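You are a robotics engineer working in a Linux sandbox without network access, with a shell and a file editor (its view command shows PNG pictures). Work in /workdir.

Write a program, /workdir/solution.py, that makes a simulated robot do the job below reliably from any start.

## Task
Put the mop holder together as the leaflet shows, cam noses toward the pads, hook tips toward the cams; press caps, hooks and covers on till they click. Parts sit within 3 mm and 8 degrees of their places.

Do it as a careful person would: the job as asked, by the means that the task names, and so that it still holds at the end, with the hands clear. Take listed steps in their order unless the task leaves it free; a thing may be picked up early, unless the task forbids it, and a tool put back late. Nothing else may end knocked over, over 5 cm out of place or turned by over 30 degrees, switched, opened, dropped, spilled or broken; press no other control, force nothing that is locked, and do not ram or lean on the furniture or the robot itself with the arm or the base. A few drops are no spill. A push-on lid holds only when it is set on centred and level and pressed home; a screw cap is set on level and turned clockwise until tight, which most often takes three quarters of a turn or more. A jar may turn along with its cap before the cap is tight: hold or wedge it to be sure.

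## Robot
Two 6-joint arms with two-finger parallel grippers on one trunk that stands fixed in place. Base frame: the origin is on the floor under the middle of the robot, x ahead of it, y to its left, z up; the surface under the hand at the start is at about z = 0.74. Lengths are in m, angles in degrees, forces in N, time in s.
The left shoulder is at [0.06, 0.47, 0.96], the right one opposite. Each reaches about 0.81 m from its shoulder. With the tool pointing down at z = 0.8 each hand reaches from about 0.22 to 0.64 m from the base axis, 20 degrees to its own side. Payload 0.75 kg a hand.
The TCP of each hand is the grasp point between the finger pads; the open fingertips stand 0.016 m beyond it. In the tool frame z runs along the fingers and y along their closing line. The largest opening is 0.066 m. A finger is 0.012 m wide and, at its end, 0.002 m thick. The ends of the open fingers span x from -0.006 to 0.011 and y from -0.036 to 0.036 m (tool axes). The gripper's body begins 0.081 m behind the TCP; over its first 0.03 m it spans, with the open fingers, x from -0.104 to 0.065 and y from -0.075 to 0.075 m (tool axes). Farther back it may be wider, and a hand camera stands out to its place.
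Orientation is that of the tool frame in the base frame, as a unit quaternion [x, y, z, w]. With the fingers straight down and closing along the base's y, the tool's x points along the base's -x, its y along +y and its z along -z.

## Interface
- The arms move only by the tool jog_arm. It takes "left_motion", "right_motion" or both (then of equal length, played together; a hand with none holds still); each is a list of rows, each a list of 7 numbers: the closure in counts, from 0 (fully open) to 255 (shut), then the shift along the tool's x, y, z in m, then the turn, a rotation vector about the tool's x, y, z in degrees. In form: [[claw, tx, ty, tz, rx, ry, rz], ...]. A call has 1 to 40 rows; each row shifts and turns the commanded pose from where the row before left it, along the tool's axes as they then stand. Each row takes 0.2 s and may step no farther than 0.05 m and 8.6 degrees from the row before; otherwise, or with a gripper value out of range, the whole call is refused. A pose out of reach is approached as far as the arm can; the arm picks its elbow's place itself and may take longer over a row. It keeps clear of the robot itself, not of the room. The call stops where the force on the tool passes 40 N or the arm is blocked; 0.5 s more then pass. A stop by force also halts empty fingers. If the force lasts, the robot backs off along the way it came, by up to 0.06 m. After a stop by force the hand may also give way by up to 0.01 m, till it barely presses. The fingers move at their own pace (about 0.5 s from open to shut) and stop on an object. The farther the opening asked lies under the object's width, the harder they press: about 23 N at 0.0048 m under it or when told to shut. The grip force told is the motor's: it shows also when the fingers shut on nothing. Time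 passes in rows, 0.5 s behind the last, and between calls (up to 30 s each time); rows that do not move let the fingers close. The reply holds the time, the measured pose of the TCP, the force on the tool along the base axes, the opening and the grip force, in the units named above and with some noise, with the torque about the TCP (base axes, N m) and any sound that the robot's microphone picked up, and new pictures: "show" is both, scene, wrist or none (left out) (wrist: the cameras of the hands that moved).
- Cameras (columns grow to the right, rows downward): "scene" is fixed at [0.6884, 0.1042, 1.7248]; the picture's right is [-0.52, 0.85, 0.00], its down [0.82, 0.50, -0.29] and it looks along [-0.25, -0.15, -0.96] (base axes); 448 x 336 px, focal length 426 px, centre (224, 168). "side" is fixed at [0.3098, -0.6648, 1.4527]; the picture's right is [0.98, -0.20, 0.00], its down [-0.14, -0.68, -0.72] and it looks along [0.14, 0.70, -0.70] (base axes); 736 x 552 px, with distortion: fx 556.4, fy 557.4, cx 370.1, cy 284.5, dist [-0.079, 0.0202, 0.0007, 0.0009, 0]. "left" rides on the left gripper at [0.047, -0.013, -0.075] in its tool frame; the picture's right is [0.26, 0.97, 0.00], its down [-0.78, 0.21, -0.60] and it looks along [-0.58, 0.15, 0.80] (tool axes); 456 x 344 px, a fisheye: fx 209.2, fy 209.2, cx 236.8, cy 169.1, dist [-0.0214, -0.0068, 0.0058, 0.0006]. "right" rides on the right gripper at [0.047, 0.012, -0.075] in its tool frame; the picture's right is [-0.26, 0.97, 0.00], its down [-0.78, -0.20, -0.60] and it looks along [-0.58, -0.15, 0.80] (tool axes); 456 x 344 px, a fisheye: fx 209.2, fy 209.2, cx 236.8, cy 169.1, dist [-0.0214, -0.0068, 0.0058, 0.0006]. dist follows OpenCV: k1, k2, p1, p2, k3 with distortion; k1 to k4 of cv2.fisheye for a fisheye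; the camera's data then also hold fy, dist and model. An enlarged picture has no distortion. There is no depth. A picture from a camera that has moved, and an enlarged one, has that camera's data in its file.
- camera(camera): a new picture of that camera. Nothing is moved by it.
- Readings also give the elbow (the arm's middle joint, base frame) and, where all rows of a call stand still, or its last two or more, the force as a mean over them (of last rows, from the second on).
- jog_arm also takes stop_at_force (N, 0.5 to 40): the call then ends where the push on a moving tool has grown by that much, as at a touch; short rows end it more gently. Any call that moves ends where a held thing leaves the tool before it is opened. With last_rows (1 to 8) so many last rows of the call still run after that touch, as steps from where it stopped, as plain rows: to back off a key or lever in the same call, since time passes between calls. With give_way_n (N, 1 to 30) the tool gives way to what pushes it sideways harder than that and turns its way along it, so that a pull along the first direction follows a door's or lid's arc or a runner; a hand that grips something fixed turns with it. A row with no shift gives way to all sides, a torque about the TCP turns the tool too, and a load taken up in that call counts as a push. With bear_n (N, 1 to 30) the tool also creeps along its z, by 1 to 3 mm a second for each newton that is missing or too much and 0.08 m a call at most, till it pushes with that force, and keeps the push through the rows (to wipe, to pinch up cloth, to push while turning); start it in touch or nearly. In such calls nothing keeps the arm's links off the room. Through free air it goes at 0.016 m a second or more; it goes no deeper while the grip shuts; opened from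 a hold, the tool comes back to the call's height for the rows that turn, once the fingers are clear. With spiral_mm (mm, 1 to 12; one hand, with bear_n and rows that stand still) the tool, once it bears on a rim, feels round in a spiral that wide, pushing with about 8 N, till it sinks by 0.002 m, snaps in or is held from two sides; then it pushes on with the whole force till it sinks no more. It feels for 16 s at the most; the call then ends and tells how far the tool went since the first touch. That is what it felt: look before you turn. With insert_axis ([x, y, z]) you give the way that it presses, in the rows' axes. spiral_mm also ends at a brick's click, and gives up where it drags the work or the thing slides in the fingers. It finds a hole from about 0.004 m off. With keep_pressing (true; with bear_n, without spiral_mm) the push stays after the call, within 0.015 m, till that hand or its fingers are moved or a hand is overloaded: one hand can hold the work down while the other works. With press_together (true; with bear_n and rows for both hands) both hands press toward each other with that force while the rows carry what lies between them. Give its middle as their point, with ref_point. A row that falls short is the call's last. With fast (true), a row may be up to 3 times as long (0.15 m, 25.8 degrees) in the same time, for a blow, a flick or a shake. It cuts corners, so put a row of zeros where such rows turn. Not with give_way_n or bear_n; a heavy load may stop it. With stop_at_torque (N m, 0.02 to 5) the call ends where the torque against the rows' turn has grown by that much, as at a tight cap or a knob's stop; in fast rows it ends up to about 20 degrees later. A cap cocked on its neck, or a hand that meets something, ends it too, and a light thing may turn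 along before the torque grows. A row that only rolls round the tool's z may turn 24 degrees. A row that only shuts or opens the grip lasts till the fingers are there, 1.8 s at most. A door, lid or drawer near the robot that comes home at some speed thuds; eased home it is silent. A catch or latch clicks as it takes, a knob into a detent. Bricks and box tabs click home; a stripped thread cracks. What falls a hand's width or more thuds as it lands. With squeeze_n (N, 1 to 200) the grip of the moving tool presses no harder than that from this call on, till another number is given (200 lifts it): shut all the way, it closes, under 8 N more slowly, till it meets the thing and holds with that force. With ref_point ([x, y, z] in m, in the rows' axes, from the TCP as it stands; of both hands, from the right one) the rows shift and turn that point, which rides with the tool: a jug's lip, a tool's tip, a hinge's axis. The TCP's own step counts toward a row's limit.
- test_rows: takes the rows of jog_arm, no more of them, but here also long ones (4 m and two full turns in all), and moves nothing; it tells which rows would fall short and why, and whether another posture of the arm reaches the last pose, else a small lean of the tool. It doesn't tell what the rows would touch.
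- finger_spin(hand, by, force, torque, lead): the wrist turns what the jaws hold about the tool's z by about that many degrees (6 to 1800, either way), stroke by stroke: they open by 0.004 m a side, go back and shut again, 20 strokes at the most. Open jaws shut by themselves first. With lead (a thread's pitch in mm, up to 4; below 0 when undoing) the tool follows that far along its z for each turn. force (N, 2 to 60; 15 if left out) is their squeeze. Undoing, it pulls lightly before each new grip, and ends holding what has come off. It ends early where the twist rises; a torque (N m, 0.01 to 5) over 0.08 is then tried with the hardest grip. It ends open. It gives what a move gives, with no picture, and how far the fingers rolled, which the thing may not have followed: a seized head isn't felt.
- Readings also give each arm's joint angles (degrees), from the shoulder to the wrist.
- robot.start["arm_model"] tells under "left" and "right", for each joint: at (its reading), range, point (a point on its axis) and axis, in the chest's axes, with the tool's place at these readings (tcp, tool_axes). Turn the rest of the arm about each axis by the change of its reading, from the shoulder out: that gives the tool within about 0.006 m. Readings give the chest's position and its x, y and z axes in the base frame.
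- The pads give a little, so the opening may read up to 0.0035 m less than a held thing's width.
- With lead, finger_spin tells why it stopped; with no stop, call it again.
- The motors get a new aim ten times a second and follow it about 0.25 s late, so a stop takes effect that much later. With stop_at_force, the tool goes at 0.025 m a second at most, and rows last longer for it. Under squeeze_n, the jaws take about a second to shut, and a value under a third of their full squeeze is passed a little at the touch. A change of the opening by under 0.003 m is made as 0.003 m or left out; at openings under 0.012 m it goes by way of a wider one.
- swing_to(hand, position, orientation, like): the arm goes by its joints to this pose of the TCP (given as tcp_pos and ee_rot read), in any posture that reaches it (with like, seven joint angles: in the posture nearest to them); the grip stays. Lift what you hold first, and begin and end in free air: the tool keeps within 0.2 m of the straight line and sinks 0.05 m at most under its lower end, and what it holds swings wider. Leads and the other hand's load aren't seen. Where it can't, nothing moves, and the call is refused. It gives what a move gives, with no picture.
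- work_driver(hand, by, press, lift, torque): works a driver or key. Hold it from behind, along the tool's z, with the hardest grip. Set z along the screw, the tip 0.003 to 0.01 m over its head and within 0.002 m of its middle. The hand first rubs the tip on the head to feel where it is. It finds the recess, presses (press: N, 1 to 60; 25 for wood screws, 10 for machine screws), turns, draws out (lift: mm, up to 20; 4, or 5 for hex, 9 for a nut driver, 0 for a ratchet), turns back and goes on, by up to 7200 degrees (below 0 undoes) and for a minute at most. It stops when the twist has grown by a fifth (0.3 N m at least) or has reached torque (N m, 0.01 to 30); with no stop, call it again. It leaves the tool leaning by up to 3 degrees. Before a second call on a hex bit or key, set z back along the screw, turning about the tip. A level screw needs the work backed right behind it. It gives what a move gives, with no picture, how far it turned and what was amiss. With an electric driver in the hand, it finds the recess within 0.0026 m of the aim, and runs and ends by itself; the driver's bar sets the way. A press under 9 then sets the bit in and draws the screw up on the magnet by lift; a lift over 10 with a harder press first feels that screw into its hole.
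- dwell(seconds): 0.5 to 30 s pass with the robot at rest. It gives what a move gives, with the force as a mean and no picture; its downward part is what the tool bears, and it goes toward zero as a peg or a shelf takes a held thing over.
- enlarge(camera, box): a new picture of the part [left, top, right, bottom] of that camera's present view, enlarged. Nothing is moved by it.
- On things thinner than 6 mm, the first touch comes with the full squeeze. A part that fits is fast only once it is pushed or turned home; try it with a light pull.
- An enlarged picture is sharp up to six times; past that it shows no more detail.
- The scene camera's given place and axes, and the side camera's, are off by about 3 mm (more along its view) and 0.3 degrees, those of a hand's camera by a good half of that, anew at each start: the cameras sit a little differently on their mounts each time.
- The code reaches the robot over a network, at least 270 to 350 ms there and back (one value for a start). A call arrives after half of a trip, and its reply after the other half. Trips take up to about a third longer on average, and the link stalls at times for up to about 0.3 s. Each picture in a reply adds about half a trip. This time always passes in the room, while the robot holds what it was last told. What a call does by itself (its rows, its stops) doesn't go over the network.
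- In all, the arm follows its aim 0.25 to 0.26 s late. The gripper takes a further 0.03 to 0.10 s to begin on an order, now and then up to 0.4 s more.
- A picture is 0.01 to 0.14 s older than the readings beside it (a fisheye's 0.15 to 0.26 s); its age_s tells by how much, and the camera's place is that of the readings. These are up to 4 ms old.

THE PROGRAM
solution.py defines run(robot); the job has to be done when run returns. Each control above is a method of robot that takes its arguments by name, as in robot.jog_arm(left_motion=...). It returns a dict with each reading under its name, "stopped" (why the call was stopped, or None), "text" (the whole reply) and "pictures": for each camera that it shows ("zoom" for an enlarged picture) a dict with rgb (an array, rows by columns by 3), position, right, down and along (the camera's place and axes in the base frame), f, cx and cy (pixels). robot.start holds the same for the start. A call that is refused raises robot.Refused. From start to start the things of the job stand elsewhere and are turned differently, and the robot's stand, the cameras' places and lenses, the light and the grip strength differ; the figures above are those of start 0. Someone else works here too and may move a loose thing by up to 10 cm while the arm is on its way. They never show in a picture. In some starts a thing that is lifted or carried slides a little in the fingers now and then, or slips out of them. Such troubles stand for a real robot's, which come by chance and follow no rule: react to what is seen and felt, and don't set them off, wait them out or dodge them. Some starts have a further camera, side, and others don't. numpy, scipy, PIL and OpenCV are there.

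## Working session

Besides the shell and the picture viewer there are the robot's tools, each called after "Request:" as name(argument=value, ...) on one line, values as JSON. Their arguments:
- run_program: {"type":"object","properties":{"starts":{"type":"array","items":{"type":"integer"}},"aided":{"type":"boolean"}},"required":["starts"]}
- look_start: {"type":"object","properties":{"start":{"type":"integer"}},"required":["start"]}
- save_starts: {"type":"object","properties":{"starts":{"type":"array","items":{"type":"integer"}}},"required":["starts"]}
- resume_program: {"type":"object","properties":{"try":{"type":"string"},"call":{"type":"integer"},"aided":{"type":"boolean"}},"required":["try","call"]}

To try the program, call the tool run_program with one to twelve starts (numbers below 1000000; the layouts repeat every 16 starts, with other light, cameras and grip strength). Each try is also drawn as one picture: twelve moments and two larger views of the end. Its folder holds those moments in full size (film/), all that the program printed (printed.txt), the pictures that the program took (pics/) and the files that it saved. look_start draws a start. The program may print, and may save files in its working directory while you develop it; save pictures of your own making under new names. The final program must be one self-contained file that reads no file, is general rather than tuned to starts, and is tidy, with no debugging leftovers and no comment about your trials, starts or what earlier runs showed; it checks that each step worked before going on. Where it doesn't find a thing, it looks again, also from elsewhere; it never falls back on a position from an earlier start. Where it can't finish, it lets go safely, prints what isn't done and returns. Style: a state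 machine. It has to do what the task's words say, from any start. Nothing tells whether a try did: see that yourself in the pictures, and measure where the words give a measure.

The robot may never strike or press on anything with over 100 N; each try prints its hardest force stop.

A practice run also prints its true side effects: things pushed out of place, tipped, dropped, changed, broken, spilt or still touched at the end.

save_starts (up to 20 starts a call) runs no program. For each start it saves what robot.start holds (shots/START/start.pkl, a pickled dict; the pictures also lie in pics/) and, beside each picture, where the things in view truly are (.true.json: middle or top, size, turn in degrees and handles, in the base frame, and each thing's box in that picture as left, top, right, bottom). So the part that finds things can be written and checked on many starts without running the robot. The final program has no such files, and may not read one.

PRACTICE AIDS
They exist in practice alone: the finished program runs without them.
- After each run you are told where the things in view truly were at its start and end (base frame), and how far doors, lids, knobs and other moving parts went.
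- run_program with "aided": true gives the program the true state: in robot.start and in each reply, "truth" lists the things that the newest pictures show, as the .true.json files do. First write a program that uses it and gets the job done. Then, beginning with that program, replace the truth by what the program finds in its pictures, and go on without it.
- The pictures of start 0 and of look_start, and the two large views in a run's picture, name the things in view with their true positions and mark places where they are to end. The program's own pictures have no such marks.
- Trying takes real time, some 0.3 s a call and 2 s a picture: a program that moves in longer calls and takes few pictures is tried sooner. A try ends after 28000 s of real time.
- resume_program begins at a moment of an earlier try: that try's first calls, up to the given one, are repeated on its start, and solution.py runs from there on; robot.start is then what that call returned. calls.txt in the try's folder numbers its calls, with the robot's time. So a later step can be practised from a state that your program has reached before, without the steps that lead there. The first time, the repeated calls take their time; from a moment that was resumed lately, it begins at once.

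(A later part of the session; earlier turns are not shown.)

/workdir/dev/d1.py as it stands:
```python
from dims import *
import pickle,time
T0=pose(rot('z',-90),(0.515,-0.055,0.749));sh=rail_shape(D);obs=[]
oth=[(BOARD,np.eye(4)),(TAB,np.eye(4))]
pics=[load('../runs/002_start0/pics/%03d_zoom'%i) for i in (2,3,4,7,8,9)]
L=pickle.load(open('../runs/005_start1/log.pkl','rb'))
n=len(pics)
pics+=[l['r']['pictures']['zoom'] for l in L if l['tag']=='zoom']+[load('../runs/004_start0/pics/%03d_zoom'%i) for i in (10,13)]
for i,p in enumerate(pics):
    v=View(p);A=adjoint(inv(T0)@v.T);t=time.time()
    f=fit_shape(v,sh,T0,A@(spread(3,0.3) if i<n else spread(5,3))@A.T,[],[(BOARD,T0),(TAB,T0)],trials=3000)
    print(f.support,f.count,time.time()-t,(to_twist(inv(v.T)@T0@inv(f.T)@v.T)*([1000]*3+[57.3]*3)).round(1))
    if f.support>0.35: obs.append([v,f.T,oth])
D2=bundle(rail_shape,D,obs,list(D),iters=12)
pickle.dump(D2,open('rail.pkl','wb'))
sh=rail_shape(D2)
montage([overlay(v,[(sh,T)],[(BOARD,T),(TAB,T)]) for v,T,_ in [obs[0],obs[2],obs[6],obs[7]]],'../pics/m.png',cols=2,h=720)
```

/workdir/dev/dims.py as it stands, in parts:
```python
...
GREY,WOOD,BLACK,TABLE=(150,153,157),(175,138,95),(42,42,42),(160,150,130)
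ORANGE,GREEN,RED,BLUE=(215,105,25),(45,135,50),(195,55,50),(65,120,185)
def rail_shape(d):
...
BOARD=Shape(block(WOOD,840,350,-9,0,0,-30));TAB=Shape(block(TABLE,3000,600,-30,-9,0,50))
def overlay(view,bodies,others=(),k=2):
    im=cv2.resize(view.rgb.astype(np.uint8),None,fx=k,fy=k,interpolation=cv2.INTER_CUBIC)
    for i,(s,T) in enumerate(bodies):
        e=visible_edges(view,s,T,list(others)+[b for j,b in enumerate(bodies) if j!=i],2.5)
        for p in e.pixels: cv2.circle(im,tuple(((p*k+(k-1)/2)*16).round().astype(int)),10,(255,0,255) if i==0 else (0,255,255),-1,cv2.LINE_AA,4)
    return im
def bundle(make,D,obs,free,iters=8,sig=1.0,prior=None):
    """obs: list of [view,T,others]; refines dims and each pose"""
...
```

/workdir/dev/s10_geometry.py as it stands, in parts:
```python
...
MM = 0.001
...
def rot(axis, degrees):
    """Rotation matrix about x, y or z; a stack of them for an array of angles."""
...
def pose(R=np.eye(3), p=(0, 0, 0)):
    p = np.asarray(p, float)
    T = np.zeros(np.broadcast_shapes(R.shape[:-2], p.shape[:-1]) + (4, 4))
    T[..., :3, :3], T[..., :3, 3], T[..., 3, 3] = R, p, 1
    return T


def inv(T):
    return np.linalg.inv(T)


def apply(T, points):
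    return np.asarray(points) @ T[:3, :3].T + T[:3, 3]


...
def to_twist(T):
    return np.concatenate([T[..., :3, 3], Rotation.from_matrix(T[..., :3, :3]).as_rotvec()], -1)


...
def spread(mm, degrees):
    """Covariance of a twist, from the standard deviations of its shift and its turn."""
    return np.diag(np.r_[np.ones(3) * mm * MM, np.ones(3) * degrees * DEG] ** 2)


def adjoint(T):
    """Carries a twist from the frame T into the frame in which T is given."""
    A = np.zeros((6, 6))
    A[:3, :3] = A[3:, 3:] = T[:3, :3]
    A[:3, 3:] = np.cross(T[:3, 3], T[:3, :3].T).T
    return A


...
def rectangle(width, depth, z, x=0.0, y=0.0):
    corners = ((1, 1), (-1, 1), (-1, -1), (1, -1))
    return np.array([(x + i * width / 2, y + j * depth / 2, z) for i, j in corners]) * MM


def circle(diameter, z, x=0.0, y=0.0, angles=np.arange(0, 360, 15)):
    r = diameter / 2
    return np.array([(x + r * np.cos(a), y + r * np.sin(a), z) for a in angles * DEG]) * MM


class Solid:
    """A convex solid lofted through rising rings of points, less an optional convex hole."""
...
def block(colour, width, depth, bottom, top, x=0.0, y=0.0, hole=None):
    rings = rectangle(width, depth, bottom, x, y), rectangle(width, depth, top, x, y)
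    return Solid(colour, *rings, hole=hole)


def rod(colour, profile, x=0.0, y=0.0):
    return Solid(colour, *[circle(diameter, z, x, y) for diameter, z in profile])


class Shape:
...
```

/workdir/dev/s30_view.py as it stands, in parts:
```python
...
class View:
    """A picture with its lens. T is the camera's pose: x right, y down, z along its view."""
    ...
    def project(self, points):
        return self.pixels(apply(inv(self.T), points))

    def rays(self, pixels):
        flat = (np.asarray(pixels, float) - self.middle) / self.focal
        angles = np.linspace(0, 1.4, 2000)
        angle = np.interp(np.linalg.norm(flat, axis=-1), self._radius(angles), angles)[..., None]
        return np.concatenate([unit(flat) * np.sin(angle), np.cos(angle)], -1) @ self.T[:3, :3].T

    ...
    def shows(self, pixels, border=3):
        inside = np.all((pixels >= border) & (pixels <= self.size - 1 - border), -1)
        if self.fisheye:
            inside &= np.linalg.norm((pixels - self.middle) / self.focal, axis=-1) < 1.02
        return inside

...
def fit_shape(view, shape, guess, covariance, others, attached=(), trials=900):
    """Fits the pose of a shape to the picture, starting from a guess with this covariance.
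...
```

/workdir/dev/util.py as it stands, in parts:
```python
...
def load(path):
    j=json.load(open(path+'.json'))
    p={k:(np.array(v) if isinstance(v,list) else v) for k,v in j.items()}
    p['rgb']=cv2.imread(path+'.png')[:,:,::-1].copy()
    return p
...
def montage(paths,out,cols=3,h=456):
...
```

View /workdir/pics/m.png

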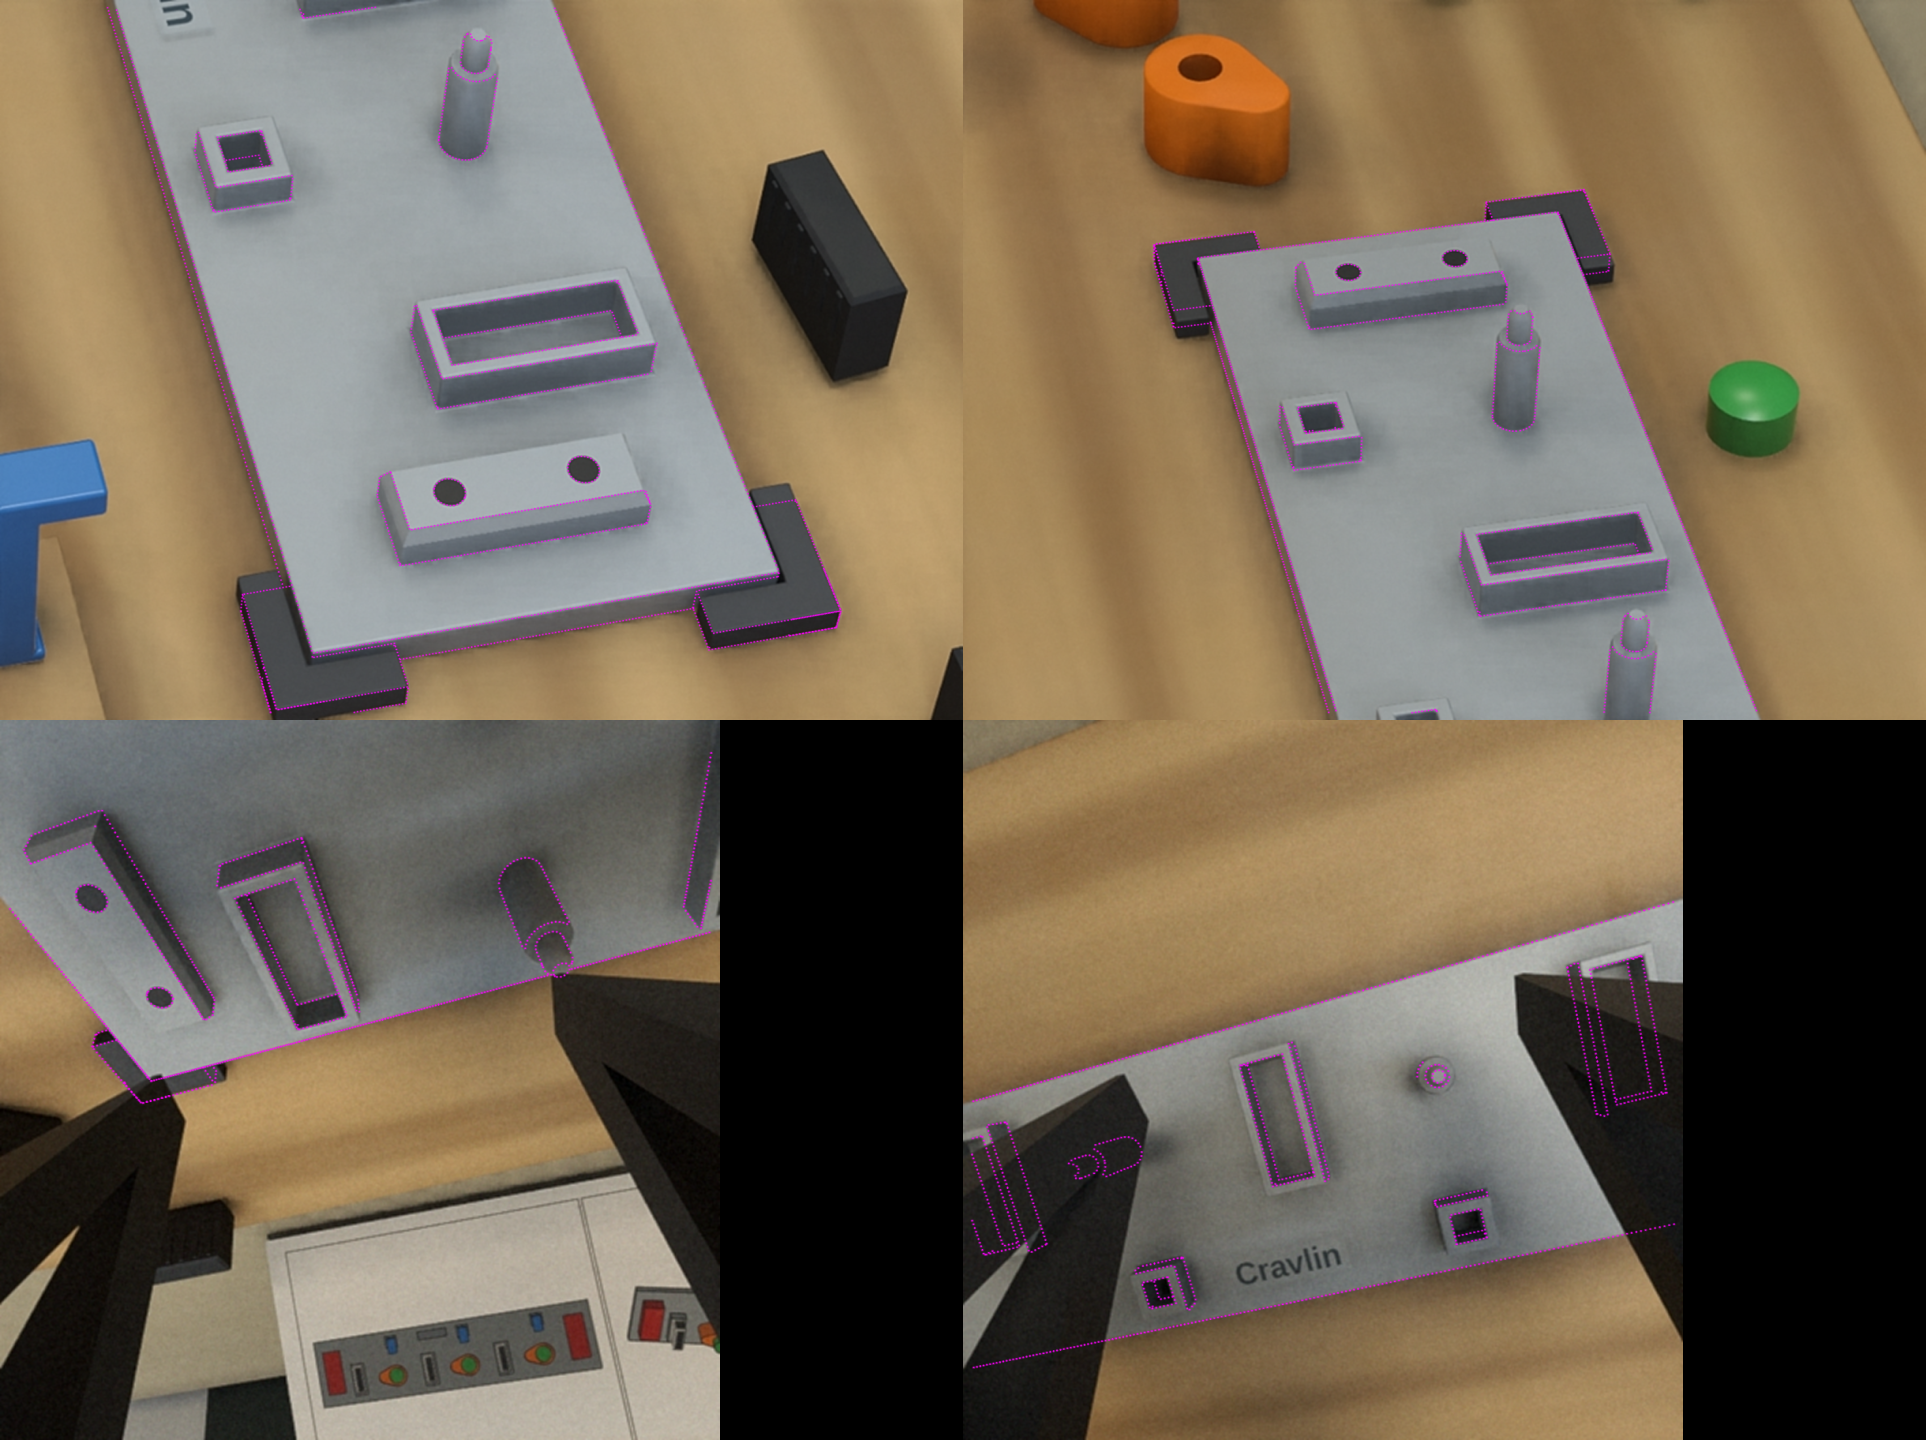

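```bash
cd /workdir/dev; cat >> dims.py <<'E'
def finger_shape(d,gap=66):
    S=[]
    for s in(-1,1):
        S.append(Solid((30,29,28),rectangle(d['w1'],d['t1'],-30,d['x1'],s*(gap/2+d['g1']+d['t1']/2)),rectangle(d['w0'],d['t0'],0,0,s*(gap/2+d['g0']+d['t0']/2))))
    return Shape(*S)
DF=dict(w1=32,t1=14,x1=0,g1=3,w0=12,t0=2,g0=0)
def cam_shape(d):
    a=np.degrees(np.arccos((d['D']-d['d'])/2/d['L']))
    ring=lambda z:np.vstack([circle(d['d'],z,d['L'],0,np.linspace(-a,a,11)),circle(d['D'],z,0,0,np.linspace(a,360-a,17))])
    return Shape(Solid(ORANGE,ring(0),ring(d['h']),hole=rod(ORANGE,[(d['b'],0),(d['b'],d['h'])])))
def cap_shape(d): return Shape(rod(GREEN,[(d['D'],0),(d['D'],d['h']),(d['d'],d['h2']),(1,d['h3'])]))
def cover_shape(d): return Shape(block(RED,d['w'],d['l'],0,d['h']))
def pad_shape(d): return Shape(Solid(BLACK,rectangle(d['w0'],d['l0'],0),rectangle(d['w'],d['l'],d['c']),rectangle(d['w'],d['l'],d['h'])))
def hook_shape(d):
    S=[block(WOOD,d['SL'],d['SW'],0,d['SH'],d['SX'],d['SY'])]
    for x in(-60,0,60):
        S+=[block(BLUE,d['cw'],d['cl'],d['SH'],d['ch'],x,d['cy']),block(BLUE,d['w'],d['t'],d['ch'],d['hb'],x),block(BLUE,d['hw'],d['hl'],d['hb'],d['h'],x,d['hl']/2-d['t']/2)]
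    return Shape(*S)
E
cat > d2.py <<'E'
from dims import *
import pickle,time,json
L=pickle.load(open('../runs/005_start1/log.pkl','rb'))
ims=[]
# fingers
obs=[];BG=Shape(block(WOOD,1500,1500,100,101))
for l in [l for l in L if l['tag']=='zoom'][:4]:
    v=View(l['r']['pictures']['zoom']);s=l['side'];T=pose(Rotation.from_quat(l['last'][s+'_ee_rot']).as_matrix(),l['last'][s+'_tcp_pos'])
    print(s,(inv(T)@v.T).round(4).tolist())
    f=fit_shape(v,finger_shape(DF),T@pose(p=(0.002,0,0.016)),spread(2,0.2),[(BG,T)]);obs.append([v,f.T,[(BG,np.eye(4))]]);v.T0=T
d=bundle(finger_shape,DF,obs,[k for k in DF if k!='g0'],iters=12,sig=3,prior=spread(5,0.03))
for v,T,_ in obs: print((to_twist(inv(v.T0)@T)*([1000]*3+[57.3]*3)).round(1))
ims.append(overlay(obs[0][0],[(finger_shape(d),obs[0][1])],[(BG,obs[0][1])]))
P=[(0,load('../runs/002_start0/pics/%03d_zoom'%i)) for i in range(2,12)]+[(1,l['r']['pictures']['zoom']) for l in L if l['tag']=='hand'][5:8:2]
FL=Shape(block(WOOD,500,500,-9,0))
for name,make,d,off in [('grip cam',cam_shape,dict(D=28,d=16,L=17,h=24,b=11),(-.0055,0,0)),('cam cap',cap_shape,dict(D=21,h=11.5,d=11,h2=13.3,h3=14),(0,0,0)),('screw cover',cover_shape,dict(w=25,l=58,h=15),(0,0,0)),('grip pad',pad_shape,dict(w0=9,l0=33,w=11.5,l=36,c=3,h=28),(0,0,0)),('tool hook',hook_shape,dict(SL=160,SW=28,SH=14,SX=0,SY=0,cw=12,cl=12,ch=16,cy=0,w=12,t=8,hb=58,hw=12,hl=20,h=64),(0,-.005,0))]:
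    obs=[];sh=make(d)
    for s,p in P:
        v=View(p)
        for t in json.load(open(f'../shots/{s}/pics/000_side.true.json'))['things']:
            if t['name']!=name or t['tilt'] or (name=='tool hook' and t['centre'][1]!=-0.295): continue
            T=pose(rot('z',t['yaw']),t['centre'][:2]+[0.749])@pose(p=off)
            if not v.shows(v.project(np.array(t['centre'])),30): continue
            f=fit_shape(v,sh,T,spread([6,6,.5],[.2,.2,1]),[],[(FL,T)],trials=9000)
            if f.support>0.2: obs.append([v,f.T,[(FL,np.eye(4))]])
    d=bundle(make,d,obs,list(d),iters=14,sig=2,prior=spread(0.5,0.1))
    v,T,_=obs[-1 if name=='grip pad' else 0];im=overlay(v,[(make(d),T)],[(FL,T)]);u=v.project(apply(T,sh.points))*2;a=np.maximum(u.min(0)-30,0).astype(int);b=(u.max(0)+30).astype(int);ims.append(im[a[1]:b[1],a[0]:b[0]])
montage(ims,'../pics/m.png',cols=3,h=400)
E
python3 d2.py
sed -i "s/^D=dict(t=6.*/D=dict(t=7.6,pd=10,ph=30.5,pd2=8,ph2=32.5,px=-20,py=16,td=5.6,th=38.5,td2=3.2,th2=41,kw=19,kl=43,kh=17.5,kx=33,ky=14,kiw=13,kil=37,sw=16,sl=16,sh=15.5,sx=-20,sy=-30,siw=9,sil=9,bx=167,bw=16,bl=48,bh=14,bw2=13,bl2=45,bh2=17,dd=6,dy=13,cl=30,cw=8,ch=6,cg=1)/" dims.py; sed -i 's/^montage/#montage/; s/^    print(f.support/    0 and print(f.support/' d1.py; python3 d1.py
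```

```text
right [[-0.2537, -0.7748, -0.5791, 0.0474], [0.9673, -0.2027, -0.1525, 0.014], [0.0008, -0.5988, 0.8009, -0.0754], [0.0, 0.0, 0.0, 1.0]]
right [[-0.2543, -0.776, -0.5772, 0.0469], [0.9671, -0.2047, -0.1509, 0.0144], [-0.001, -0.5966, 0.8026, -0.0755], [0.0, 0.0, 0.0, 1.0]]
left [[0.2556, -0.7752, -0.5778, 0.0473], [0.9668, 0.206, 0.1513, -0.0128], [0.0017, -0.5973, 0.802, -0.0764], [0.0, 0.0, 0.0, 1.0]]
left [[0.2559, -0.7752, -0.5776, 0.0471], [0.9667, 0.2051, 0.153, -0.0128], [-0.0001, -0.5975, 0.8019, -0.0762], [0.0, 0.0, 0.0, 1.0]]
w1=32.05(0.28) t1=12.80(0.31) x1=1.29(0.32) g1=2.32(0.29) w0=10.66(0.33) t0=-6.19(0.43)
[(0.24, 0.43), (0.35, 0.36), (0.26, 0.35), (0.27, 0.36)]
[ 3.   1.7 12.7  0.1  0.  -0.2]
[ 2.7  2.  12.8  0.2  0.  -0.5]
[ 3.5 -0.8 11.2 -0.1  0.1  0.3]
[ 3.4 -0.9 12.1  0.   0.2 -0.2]
D=27.71(0.05) d=15.72(0.17) L=17.09(0.12) h=23.24(0.06) b=10.89(0.07)
[(1.0, 0.37), (1.0, 0.36), (1.0, 0.32), (1.0, 0.35), (0.96, 0.2), (0.98, 0.23)]
D=20.90(0.07) h=11.37(0.11) d=11.00(2.00) h2=13.30(2.00) h3=14.00(2.00)
[(0.93, 0.19), (1.0, 0.17), (1.0, 0.2)]
w=24.39(0.04) l=56.86(0.08) h=14.77(0.08)
[(1.0, 0.16), (0.95, 0.2), (0.97, 0.21)]
w0=9.05(0.56) l0=32.66(0.25) w=12.05(0.06) l=35.79(0.08) c=3.20(0.18) h=27.31(0.13)
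[(1.0, 0.17), (0.75, 0.47), (0.9, 0.34), (0.7, 0.46), (0.9, 0.34)]
SL=159.79(0.41) SW=27.87(0.06) SH=13.77(0.06) SX=-0.46(0.22) SY=0.10(0.04) cw=11.33(0.11) cl=11.72(0.06) ch=15.97(0.11) cy=0.15(0.04) w=10.41(0.29) t=7.82(0.06) hb=57.01(0.09) hw=11.30(0.04) hl=19.65(0.04) h=63.53(0.07)
[(0.87, 0.29), (0.93, 0.31), (0.82, 0.31), (0.82, 0.31)]
t=7.46(0.06) pd=9.91(0.03) ph=30.68(0.94) pd2=9.32(0.11) ph2=32.17(0.10) px=-19.98(0.04) py=16.17(0.02) td=5.58(0.06) th=38.43(0.24) td2=3.13(0.10) th2=40.72(0.13) kw=18.51(0.04) kl=42.92(0.04) kh=17.26(0.06) kx=33.06(0.03) ky=14.12(0.02) kiw=13.21(0.03) kil=37.30(0.04) sw=15.59(0.07) sl=15.88(0.05) sh=15.40(0.07) sx=-19.88(0.04) sy=-30.09(0.02) siw=9.03(0.06) sil=9.14(0.05) bx=167.10(0.02) bw=15.79(0.06) bl=48.16(0.08) bh=13.79(0.25) bw2=13.13(0.05) bl2=45.24(0.07) bh2=16.87(0.06) dd=5.94(0.05) dy=13.05(0.03) cl=28.92(0.05) cw=9.19(0.11) ch=5.63(0.06) cg=-0.08(0.11)
[(0.86, 0.26), (0.88, 0.29), (0.9, 0.29), (0.92, 0.39), (0.84, 0.43), (0.8, 0.29), (0.85, 0.26), (0.62, 0.36), (0.76, 0.19), (0.63, 0.45), (0.55, 0.28), (0.73, 0.36), (0.88, 0.3)]
```

View /workdir/pics/m.png

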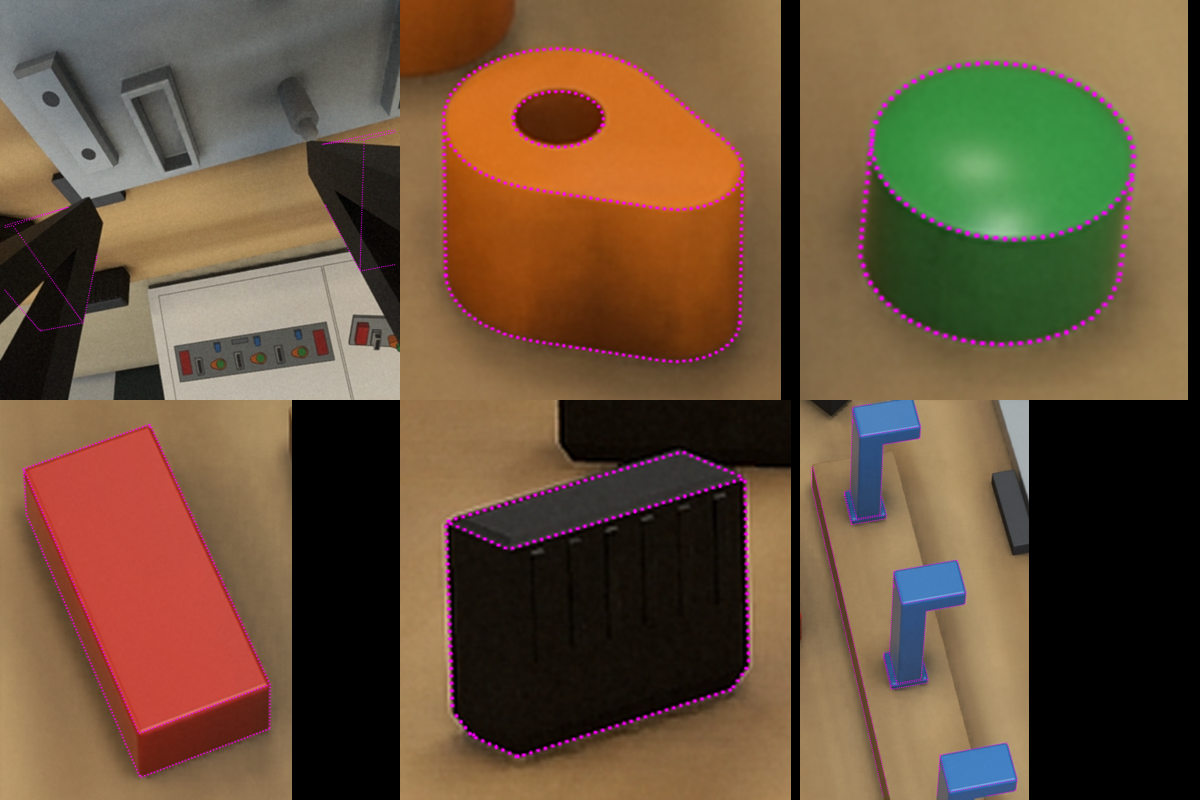

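```bash
cd /workdir/dev; cat > d3.py <<'E'
from dims import *
import pickle,time,json
np.set_printoptions(precision=1,suppress=True,linewidth=200)
L=pickle.load(open('../runs/005_start1/log.pkl','rb'))
ims=[]
for s in ('left','right'):
    acc=[];M=[]
    for i in range(16):
        d=pickle.load(open(f'../shots/{i}/start.pkl','rb'));v=View(d['pictures'][s]);acc.append(v.rgb)
        T=pose(Rotation.from_quat(d[s+'_ee_rot']).as_matrix(),d[s+'_tcp_pos']);M.append(to_twist(inv(T)@v.T)*([1000]*3+[57.296]*3))
    print(s,np.mean(M,0).round(2).tolist(),np.std(M,0))
    ims.append(np.mean(acc,0).astype(np.uint8)[40:280,110:350])
BG=Shape(block(WOOD,1500,1500,100,101))
Z=[l for l in L if l['tag']=='zoom']
for l,gap in ((Z[1],66),(Z[4],0)):
    v=View(l['r']['pictures']['zoom']);s=l['side'];T=pose(Rotation.from_quat(l['last'][s+'_ee_rot']).as_matrix(),l['last'][s+'_tcp_pos'])
    v.rgb=255*(v.rgb/255)**0.6
    ims.append(overlay(v,[(finger_shape(DF,gap),T@pose(p=(0.002,0,0.016)))],[(BG,T)]))
    if gap:
        v.T=inv(T)@v.T
        for u,y in [((1124-963,1075-720),-33),((1149-963,1120-720),-33),((1515-963,975-720),33),((1518-963,1033-720),33)]:
            r=v.rays(np.array(u)*456/720);print((v.T[:3,3]+r*(y*MM-v.T[1,3])/r[1])*1000)
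montage(ims,'../pics/m.png',cols=2,h=520)
E
python3 d3.py
```

```text
left [47.13, -12.83, -76.24, -31.14, -23.99, 72.41] [0.2 0.2 0.2 0.1 0.1 0.1]
right [46.97, 14.17, -75.3, -25.65, -33.39, 100.81] [0.2 0.1 0.2 0.1 0.1 0.1]
[  5.7 -33.   19.7]
[ -4.6 -33.   20.3]
[12.3 33.   5.7]
[ 3.1 33.   6.3]
```

View /workdir/pics/m.png

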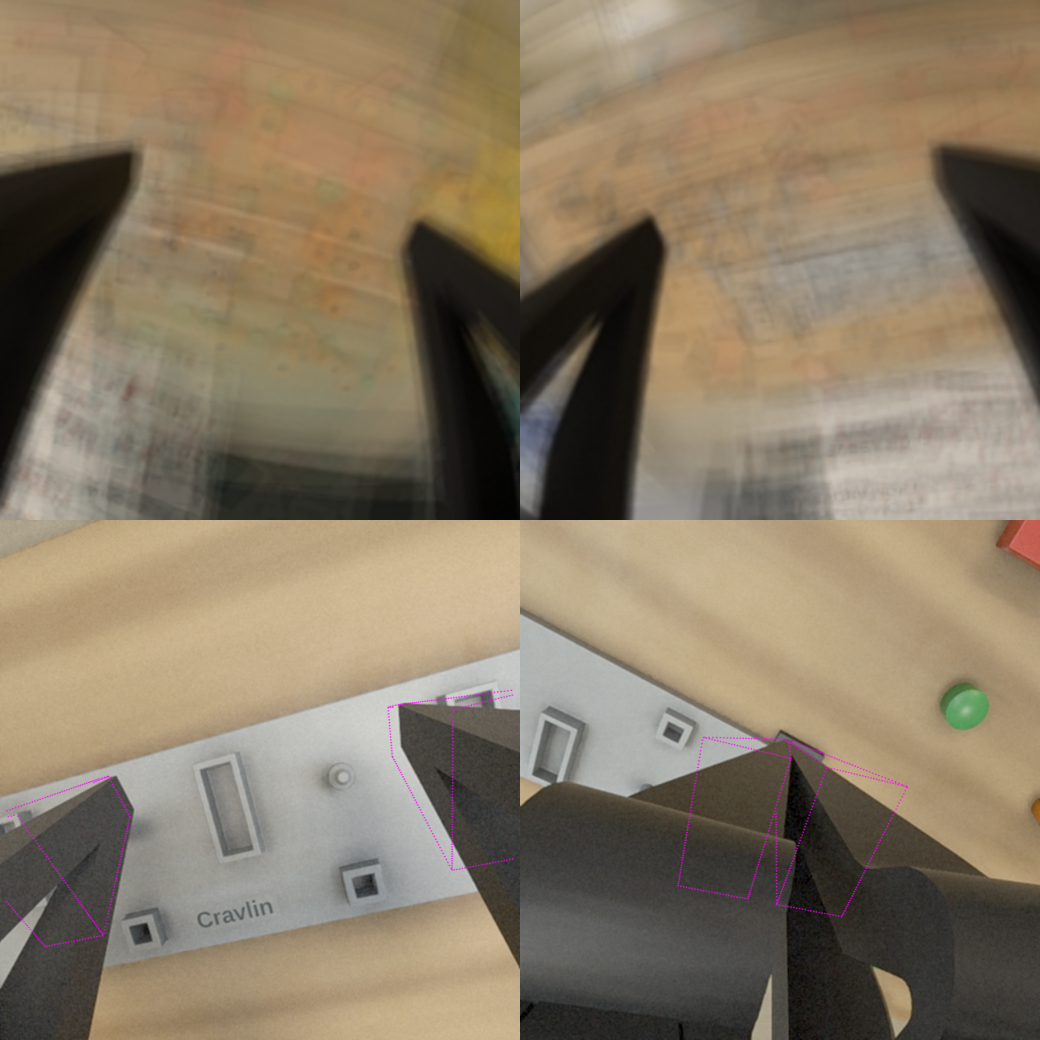

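```bash
cd /workdir/dev; cat >> dims.py <<'E'
DARK=(30,29,28)
def finger_shape(d,gap=66):
    S=[]
    for s in(-1,1):
        S.append(Solid(DARK,rectangle(d['w1'],d['t1'],-30,2+d['x1'],s*(gap/2+d['g1']+d['t1']/2)),rectangle(d['w0'],d['t0'],16,2,s*(gap/2+d['g0']+d['t0']/2))))
    return Shape(*S)
def knuckles(gap=66):
    S=[block(DARK,70,150,-115,-81)]
    for s in(-1,1):
        y=s*(gap/2+16)
        S.append(Solid(DARK,rectangle(40,22,-81,2,y),rectangle(57,22,-44,2,y),rectangle(57,22,-36,2,y),rectangle(44,23,-27,2,y)))
    return Shape(*S)
DF=dict(w1=43,t1=20,x1=0,g1=4.8,w0=11,t0=1.5,g0=0)
E
cat > d4.py <<'E'
from dims import *
import pickle,time,json,k0
np.set_printoptions(precision=1,suppress=True,linewidth=200)
L=pickle.load(open('../runs/005_start1/log.pkl','rb'))
U=np.array([1000]*3+[57.296]*3)
rd=lambda r,s:pose(Rotation.from_quat(r[s+'_ee_rot']).as_matrix(),r[s+'_tcp_pos'])
obs=[];BG=Shape(block(WOOD,1500,1500,100,101));ims=[]
for l in [l for l in L if l['tag']=='zoom'][:4]:
    v=View(l['r']['pictures']['zoom']);s=l['side'];T=rd(l['last'],s)
    f=fit_shape(v,finger_shape(DF),T,spread(2,0.2),[(BG,T)],[(knuckles(),T)]);obs.append([v,f.T,[(BG,np.eye(4)),(knuckles(),np.eye(4))]]);v.T0=T;v.s=s
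d=bundle(finger_shape,DF,obs,['w1','t1','x1','g1','w0'],iters=12,sig=1,prior=spread(5,0.03))
MT={}
for v,T,_ in obs: print(to_twist(inv(v.T0)@T)*U);MT[v.s]=inv(T)@v.T
ims.append(overlay(obs[0][0],[(finger_shape(d),obs[0][1])],[(BG,obs[0][1]),(knuckles(),obs[0][1])]))
D=pickle.load(open('rail.pkl','rb'));sh=rail_shape(D);T0=pose(rot('z',-90),(0.515,-0.055,0.749));out=[]
for l in L:
    if l['tag'] not in('pic','zoom'): continue
    s=l['side'];v=View(list(l['r']['pictures'].values())[0]);Tr=rd(l['last'],s);Th=v.T@inv(MT[s]);A=adjoint(inv(T0)@Tr@pose(p=(0,0,-0.1)))
    gap=l['last'][s+'_finger_gap']*1000;hand=[(finger_shape(d,gap),Th),(knuckles(gap),Th)]
    f=fit_shape(v,sh,T0,A@spread(6,3)@A.T,hand,[(BOARD,T0),(TAB,T0)],trials=4000)
    Tt=T0@inv(f.T)@Th
    q=np.delete(l['last'][s+'_joint angles'],2)
    print(s[0],l['tag'],'%.2f'%f.support,f.count,q,'world d',(Tt-Tr)[:3,3]*1000,Rotation.from_matrix(Tt[:3,:3]@Tr[:3,:3].T).as_rotvec(degrees=True),'tool',to_twist(inv(Tr)@Tt)*U)
    out.append((s,q,Tr,Tt,l['Ts'][0],f.support,l['tag']))
    if len(ims)<3 and len(out) in(2,14): ims.append(overlay(v,[(sh,f.T)]+hand,[(BOARD,f.T),(TAB,f.T)]))
pickle.dump(out,open('cal1.pkl','wb'))
montage(ims,'../pics/m.png',cols=3,h=500)
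E
python3 d4.py
```

```text
w1=35.77(0.29) t1=18.09(0.82) x1=-3.60(0.19) g1=4.61(0.10) w0=10.08(0.09)
[(0.62, 0.2), (0.86, 0.14), (0.72, 0.18), (0.92, 0.2)]
[ 1.2  1.6 -0.3  0.2  0.1 -0.2]
[ 0.9  2.  -0.3 -0.1  0.2 -0.2]
[ 1.8 -0.7 -1.5  0.2  0.3  0.1]
[ 1.6 -0.6 -1.3  0.2  0.2  0.1]
r pic 0.96 393 [34.1 39.4 60.5  0.3 80.  34.5] world d [-1.7 -1.3  1. ] [ 0.3  1.8 -0.2] tool [ 1.7 -1.3 -1.  -0.3  1.8  0.2]
r pic 0.93 364 [35.4 40.2 72.4  0.5 66.9 35.4] world d [-1.2 -2.2  0. ] [ 0.4  1.7 -0.5] tool [ 1.2 -2.2 -0.  -0.4  1.7  0.5]
r pic 0.91 451 [ 37.4  37.9  80.4 -15.5  48.   46.8] world d [-0.5 -4.3 -2. ] [ 0.   1.4 -0.9] tool [ 1.1 -4.3  1.7  0.3  1.4  0.8]
r zoom 0.88 536 [ 37.4  37.9  80.4 -15.5  48.   46.8] world d [-0.4 -4.4 -2.1] [ 0.1  1.5 -0.9] tool [ 1.  -4.4  1.9  0.2  1.5  0.9]
r pic 0.92 460 [ 37.5  37.2  80.4 -15.3  48.9  46.2] world d [-0.6 -4.  -1.9] [-0.   1.6 -1. ] tool [ 1.2 -4.   1.6  0.3  1.6  0.9]
r pic 0.92 466 [ 37.5  36.7  80.7 -15.3  48.8  46.2] world d [-0.6 -4.2 -2.1] [ 0.1  1.5 -1. ] tool [ 1.3 -4.2  1.8  0.3  1.5  0.9]
r pic 0.93 468 [ 37.7  36.7  80.7 -15.3  48.8  46.5] world d [-0.5 -4.  -1.9] [ 0.   1.6 -0.9] tool [ 1.1 -4.   1.6  0.3  1.6  0.9]
r pic 0.93 475 [ 37.7  36.7  80.8 -15.5  48.5  46.7] world d [-0.4 -4.2 -2. ] [-0.   1.6 -1. ] tool [ 1.1 -4.2  1.8  0.4  1.6  1. ]
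r pic 0.93 458 [ 37.9  36.7  81.1 -15.6  48.4  47. ] world d [-0.6 -4.5 -2. ] [ 0.1  1.5 -1. ] tool [ 1.2 -4.5  1.7  0.3  1.5  1. ]
r pic 0.91 450 [ 37.8  36.7  81.2 -15.5  48.5  46.6] world d [-0.2 -4.2 -1.9] [ 0.   1.5 -1. ] tool [ 0.8 -4.2  1.7  0.3  1.5  0.9]
r pic 0.93 418 [ 45.6  40.8  78.  -36.9  41.9  69.4] world d [ 2.6 -6.3 -2.6] [-0.2  0.9 -1.5] tool [-0.7 -6.3  3.6  1.   0.9  1.1]
r pic 0.93 344 [34.3 43.  66.2  0.4 70.8 93.8] world d [-0.6 -1.1  0.9] [ 0.7  1.5 -0.4] tool [-0.7 -1.1 -0.9  1.   1.3  0.4]
r pic 0.92 251 [ 30.4  18.3 106.7   0.9  55.9  -0.1] world d [-1.7 -1.1 -0.2] [ 0.2  1.5 -1. ] tool [ 2.  -0.1  0.2 -1.   1.2  1. ]
r pic 0.94 325 [ 35.   41.1  75.2  20.2  38.2 -37.7] world d [ 1.1 -3.5 -0.8] [ 0.3  1.5 -0.3] tool [ 2.5 -2.7 -0.5 -1.1  0.5  0.9]
r pic 0.91 592 [ 35.5  41.1  72.6   0.3  67.8 -54.3] world d [ 0.3 -3.7  1.1] [ 0.1  1.9 -0.5] tool [ 3.7 -0.3 -1.  -1.9 -0.1  0.4]
r pic 0.94 485 [  35.5   41.1   72.2    0.3   68.2 -144.2] world d [ 2.1 -2.5  0.7] [ 0.3  1.8 -0.7] tool [ 2.1  2.5 -0.7  0.3 -1.8  0.6]
r pic 0.96 262 [  44.4   41.2   72.4  -27.8   47.5 -119.7] world d [ 3.6 -6.4 -1. ] [-0.1  1.5 -1.1] tool [ 2.7  6.4  2.6 -0.7 -1.5  0.9]
r zoom 0.95 449 [  44.4   41.2   72.4  -27.8   47.5 -119.7] world d [ 3.7 -5.6 -0.9] [-0.5  1.4 -1.1] tool [ 2.8  5.6  2.5 -1.  -1.4  0.7]
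r pic 0.97 311 [  44.7   41.3   74.   -28.5   46.6 -118.6] world d [ 4.1 -6.2 -1.2] [-0.3  1.6 -1.2] tool [ 2.9  6.2  3.1 -0.8 -1.6  0.9]
r pic 0.98 313 [  44.7   41.3   74.   -28.5   46.6 -118.6] world d [ 4.2 -6.3 -1.2] [-0.2  1.7 -1.2] tool [ 3.1  6.3  3.1 -0.8 -1.7  0.9]
r pic 0.96 296 [  44.7   41.3   73.1  -28.    47.2 -119.4] world d [ 3.9 -6.3 -1.3] [-0.1  1.6 -1.2] tool [ 2.7  6.3  3.  -0.7 -1.6  1. ]
r pic 0.96 269 [  44.7   41.2   72.7  -27.9   47.4 -119.5] world d [ 3.6 -6.1 -1.4] [-0.1  1.4 -1.1] tool [ 2.5  6.1  3.  -0.7 -1.4  0.9]
r pic 0.95 274 [  44.6   41.5   72.6  -27.9   47.4 -119.6] world d [ 3.9 -6.2 -1.1] [-0.2  1.7 -1.2] tool [ 2.9  6.2  2.9 -0.7 -1.7  1. ]
r pic 0.95 251 [  43.9   41.5   72.6  -27.9   47.  -120.1] world d [ 3.9 -6.3 -1.1] [-0.2  1.6 -1.1] tool [ 2.9  6.3  2.9 -0.7 -1.6  0.9]
r pic 0.95 275 [  44.9   41.5   74.3  -24.9   34.8 -137.9] world d [ 5.  -5.9 -1.2] [-0.2  1.4 -1.2] tool [ 1.6  7.2  2.6 -0.4 -1.4  1.2]
l pic 0.96 316 [38.8 47.9 45.4  0.1 87.  38.6] world d [-2.9 -2.7  1.6] [-1.3 -0.6  2.6] tool [ 2.9 -2.7 -1.6  1.3 -0.6 -2.6]
l pic 0.94 278 [39.8 47.4 59.6  0.1 72.7 39.8] world d [-3.  -3.6  1. ] [-1.3 -0.7  2.7] tool [ 3.  -3.6 -1.   1.3 -0.7 -2.7]
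l pic 0.90 320 [ 41.6  44.3  68.5 -16.1  54.6  49.5] world d [-3.8 -4.4  1.5] [-2.  -0.7  2.2] tool [ 3.1 -4.3 -2.7  1.2 -0.7 -2.7]
l zoom 0.77 371 [ 41.6  44.3  68.5 -16.1  54.6  49.5] world d [-3.6 -4.2  1.1] [-2.2 -0.7  2.2] tool [ 3.1 -4.2 -2.3  1.4 -0.6 -2.8]
l pic 0.92 342 [ 41.9  43.6  69.8 -16.4  54.   50. ] world d [-3.8 -4.2  1.3] [-2.1 -0.7  2.2] tool [ 3.2 -4.2 -2.6  1.3 -0.6 -2.7]
l pic 0.89 311 [ 41.9  43.6  68.8 -16.3  54.5  49.8] world d [-3.8 -4.4  1.4] [-2.1 -0.6  2.2] tool [ 3.1 -4.4 -2.6  1.2 -0.6 -2.8]
l pic 0.90 329 [ 41.8  43.6  69.6 -16.3  53.9  49.8] world d [-3.8 -3.9  1.1] [-2.1 -0.5  2.2] tool [ 3.2 -3.9 -2.4  1.2 -0.4 -2.8]
l pic 0.90 328 [ 41.8  43.6  69.7 -16.3  53.9  49.8] world d [-3.7 -4.2  1.6] [-2.2 -0.6  2.2] tool [ 2.9 -4.1 -2.7  1.3 -0.6 -2.8]
l pic 0.89 331 [ 41.8  43.6  69.7 -16.3  53.9  49.8] world d [-3.6 -4.1  1.6] [-2.2 -0.6  2.2] tool [ 2.9 -4.1 -2.7  1.3 -0.6 -2.8]
l pic 0.89 329 [ 41.8  43.6  69.6 -16.3  53.9  50. ] world d [-3.8 -4.1  1.5] [-2.1 -0.7  2.1] tool [ 3.1 -4.1 -2.7  1.3 -0.6 -2.7]
l pic 0.89 337 [ 49.3  48.4  63.  -34.3  50.1  67.5] world d [-5.2 -4.7  0.6] [-2.8 -0.3  1.5] tool [ 3.9 -4.7 -3.4  1.4 -0.2 -2.8]
l pic 0.90 187 [38.5 50.6 51.5  0.1 78.  98.1] world d [-2.3 -4.7  1.3] [-1.4 -0.9  2.6] tool [ 5.2 -0.4 -1.3  1.5  0.8 -2.6]
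l pic 0.90 156 [36.5 22.9 99.3  0.1 58.6  6.4] world d [-3.3 -2.   1.9] [-0.9 -0.8  2.8] tool [ 1.9 -3.4 -1.9  0.4 -1.2 -2.8]
l pic 0.98 280 [ 39.1  47.4  63.3  15.2  42.6 -29.6] world d [-2.  -1.1  2.5] [-1.4  0.   2.8] tool [-1.2 -2.3 -2.2 -0.7 -1.2 -2.8]
l pic 0.92 501 [ 39.6  47.4  60.    0.2  73.4 -50.3] world d [-1.5 -2.3  0.6] [-1.  -1.   2.8] tool [-2.3 -1.5 -0.6 -1.  -1.  -2.8]
l pic 0.92 425 [  39.8   47.4   59.6    0.1   73.9 -139.9] world d [ 0.4 -3.7  1.3] [-0.9 -0.8  2.8] tool [ 0.3  3.7 -1.3 -0.9  0.8 -2.8]
l pic 0.93 248 [  48.    49.1   58.1  -26.9   55.  -119.8] world d [-1.4 -4.8  3.1] [-2.4 -0.4  1.7] tool [ 0.3  4.8 -3.3 -1.3  0.4 -2.7]
l zoom 0.91 483 [  48.    49.1   58.1  -26.9   55.  -119.8] world d [-1.5 -4.1  2.6] [-2.8 -0.5  1.8] tool [ 0.   4.1 -3.  -1.5  0.5 -2.9]
l pic 0.92 227 [  48.5   49.8   56.4  -26.9   55.9 -119.7] world d [-1.3 -4.8  3.2] [-2.6 -0.4  1.7] tool [ 0.5  4.8 -3.4 -1.4  0.4 -2.8]
l pic 0.92 236 [  48.5   49.7   56.8  -26.9   55.6 -119.6] world d [-1.6 -4.9  3. ] [-2.5 -0.5  1.7] tool [ 0.1  4.9 -3.4 -1.3  0.5 -2.7]
l pic 0.92 228 [  48.2   49.7   56.7  -26.9   55.4 -119.7] world d [-1.3 -5.   3.1] [-2.5 -0.5  1.7] tool [ 0.3  5.  -3.3 -1.3  0.5 -2.7]
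l pic 0.93 225 [  48.    50.5   55.8  -26.8   55.5 -120.2] world d [-1.6 -4.7  3.2] [-2.5 -0.5  1.8] tool [ 0.2  4.7 -3.5 -1.3  0.5 -2.9]
l pic 0.95 230 [  47.7   50.8   55.3  -26.7   55.5 -120.6] world d [-1.6 -4.5  2.8] [-2.6 -0.6  1.8] tool [ 0.   4.5 -3.3 -1.3  0.7 -2.8]
l pic 0.92 223 [  47.6   50.8   55.3  -26.7   55.5 -120.7] world d [-1.7 -4.8  3.2] [-2.6 -0.6  1.7] tool [ 0.2  4.8 -3.6 -1.4  0.6 -2.8]
l pic 0.93 352 [  48.4   50.6   59.7  -24.1   42.2 -137.3] world d [-2.2 -5.1  3.7] [-2.7 -0.   1.8] tool [ 1.8  5.5 -3.3 -1.1  0.9 -2.9]
l zoom 0.99 120 [45.8 36.1 66.9 -0.1 76.9 57.7] world d [-3.2 -3.7  0.5] [-1.6 -0.5  2.6] tool [ 3.9 -3.  -0.5  1.6 -0.2 -2.6]
l pic 0.96 202 [45.8 36.1 66.9 -0.1 76.9 57.7] world d [-3.1 -4.4  2.7] [-1.3 -0.2  2.6] tool [ 3.9 -3.6 -2.7  1.4  0.  -2.6]
```

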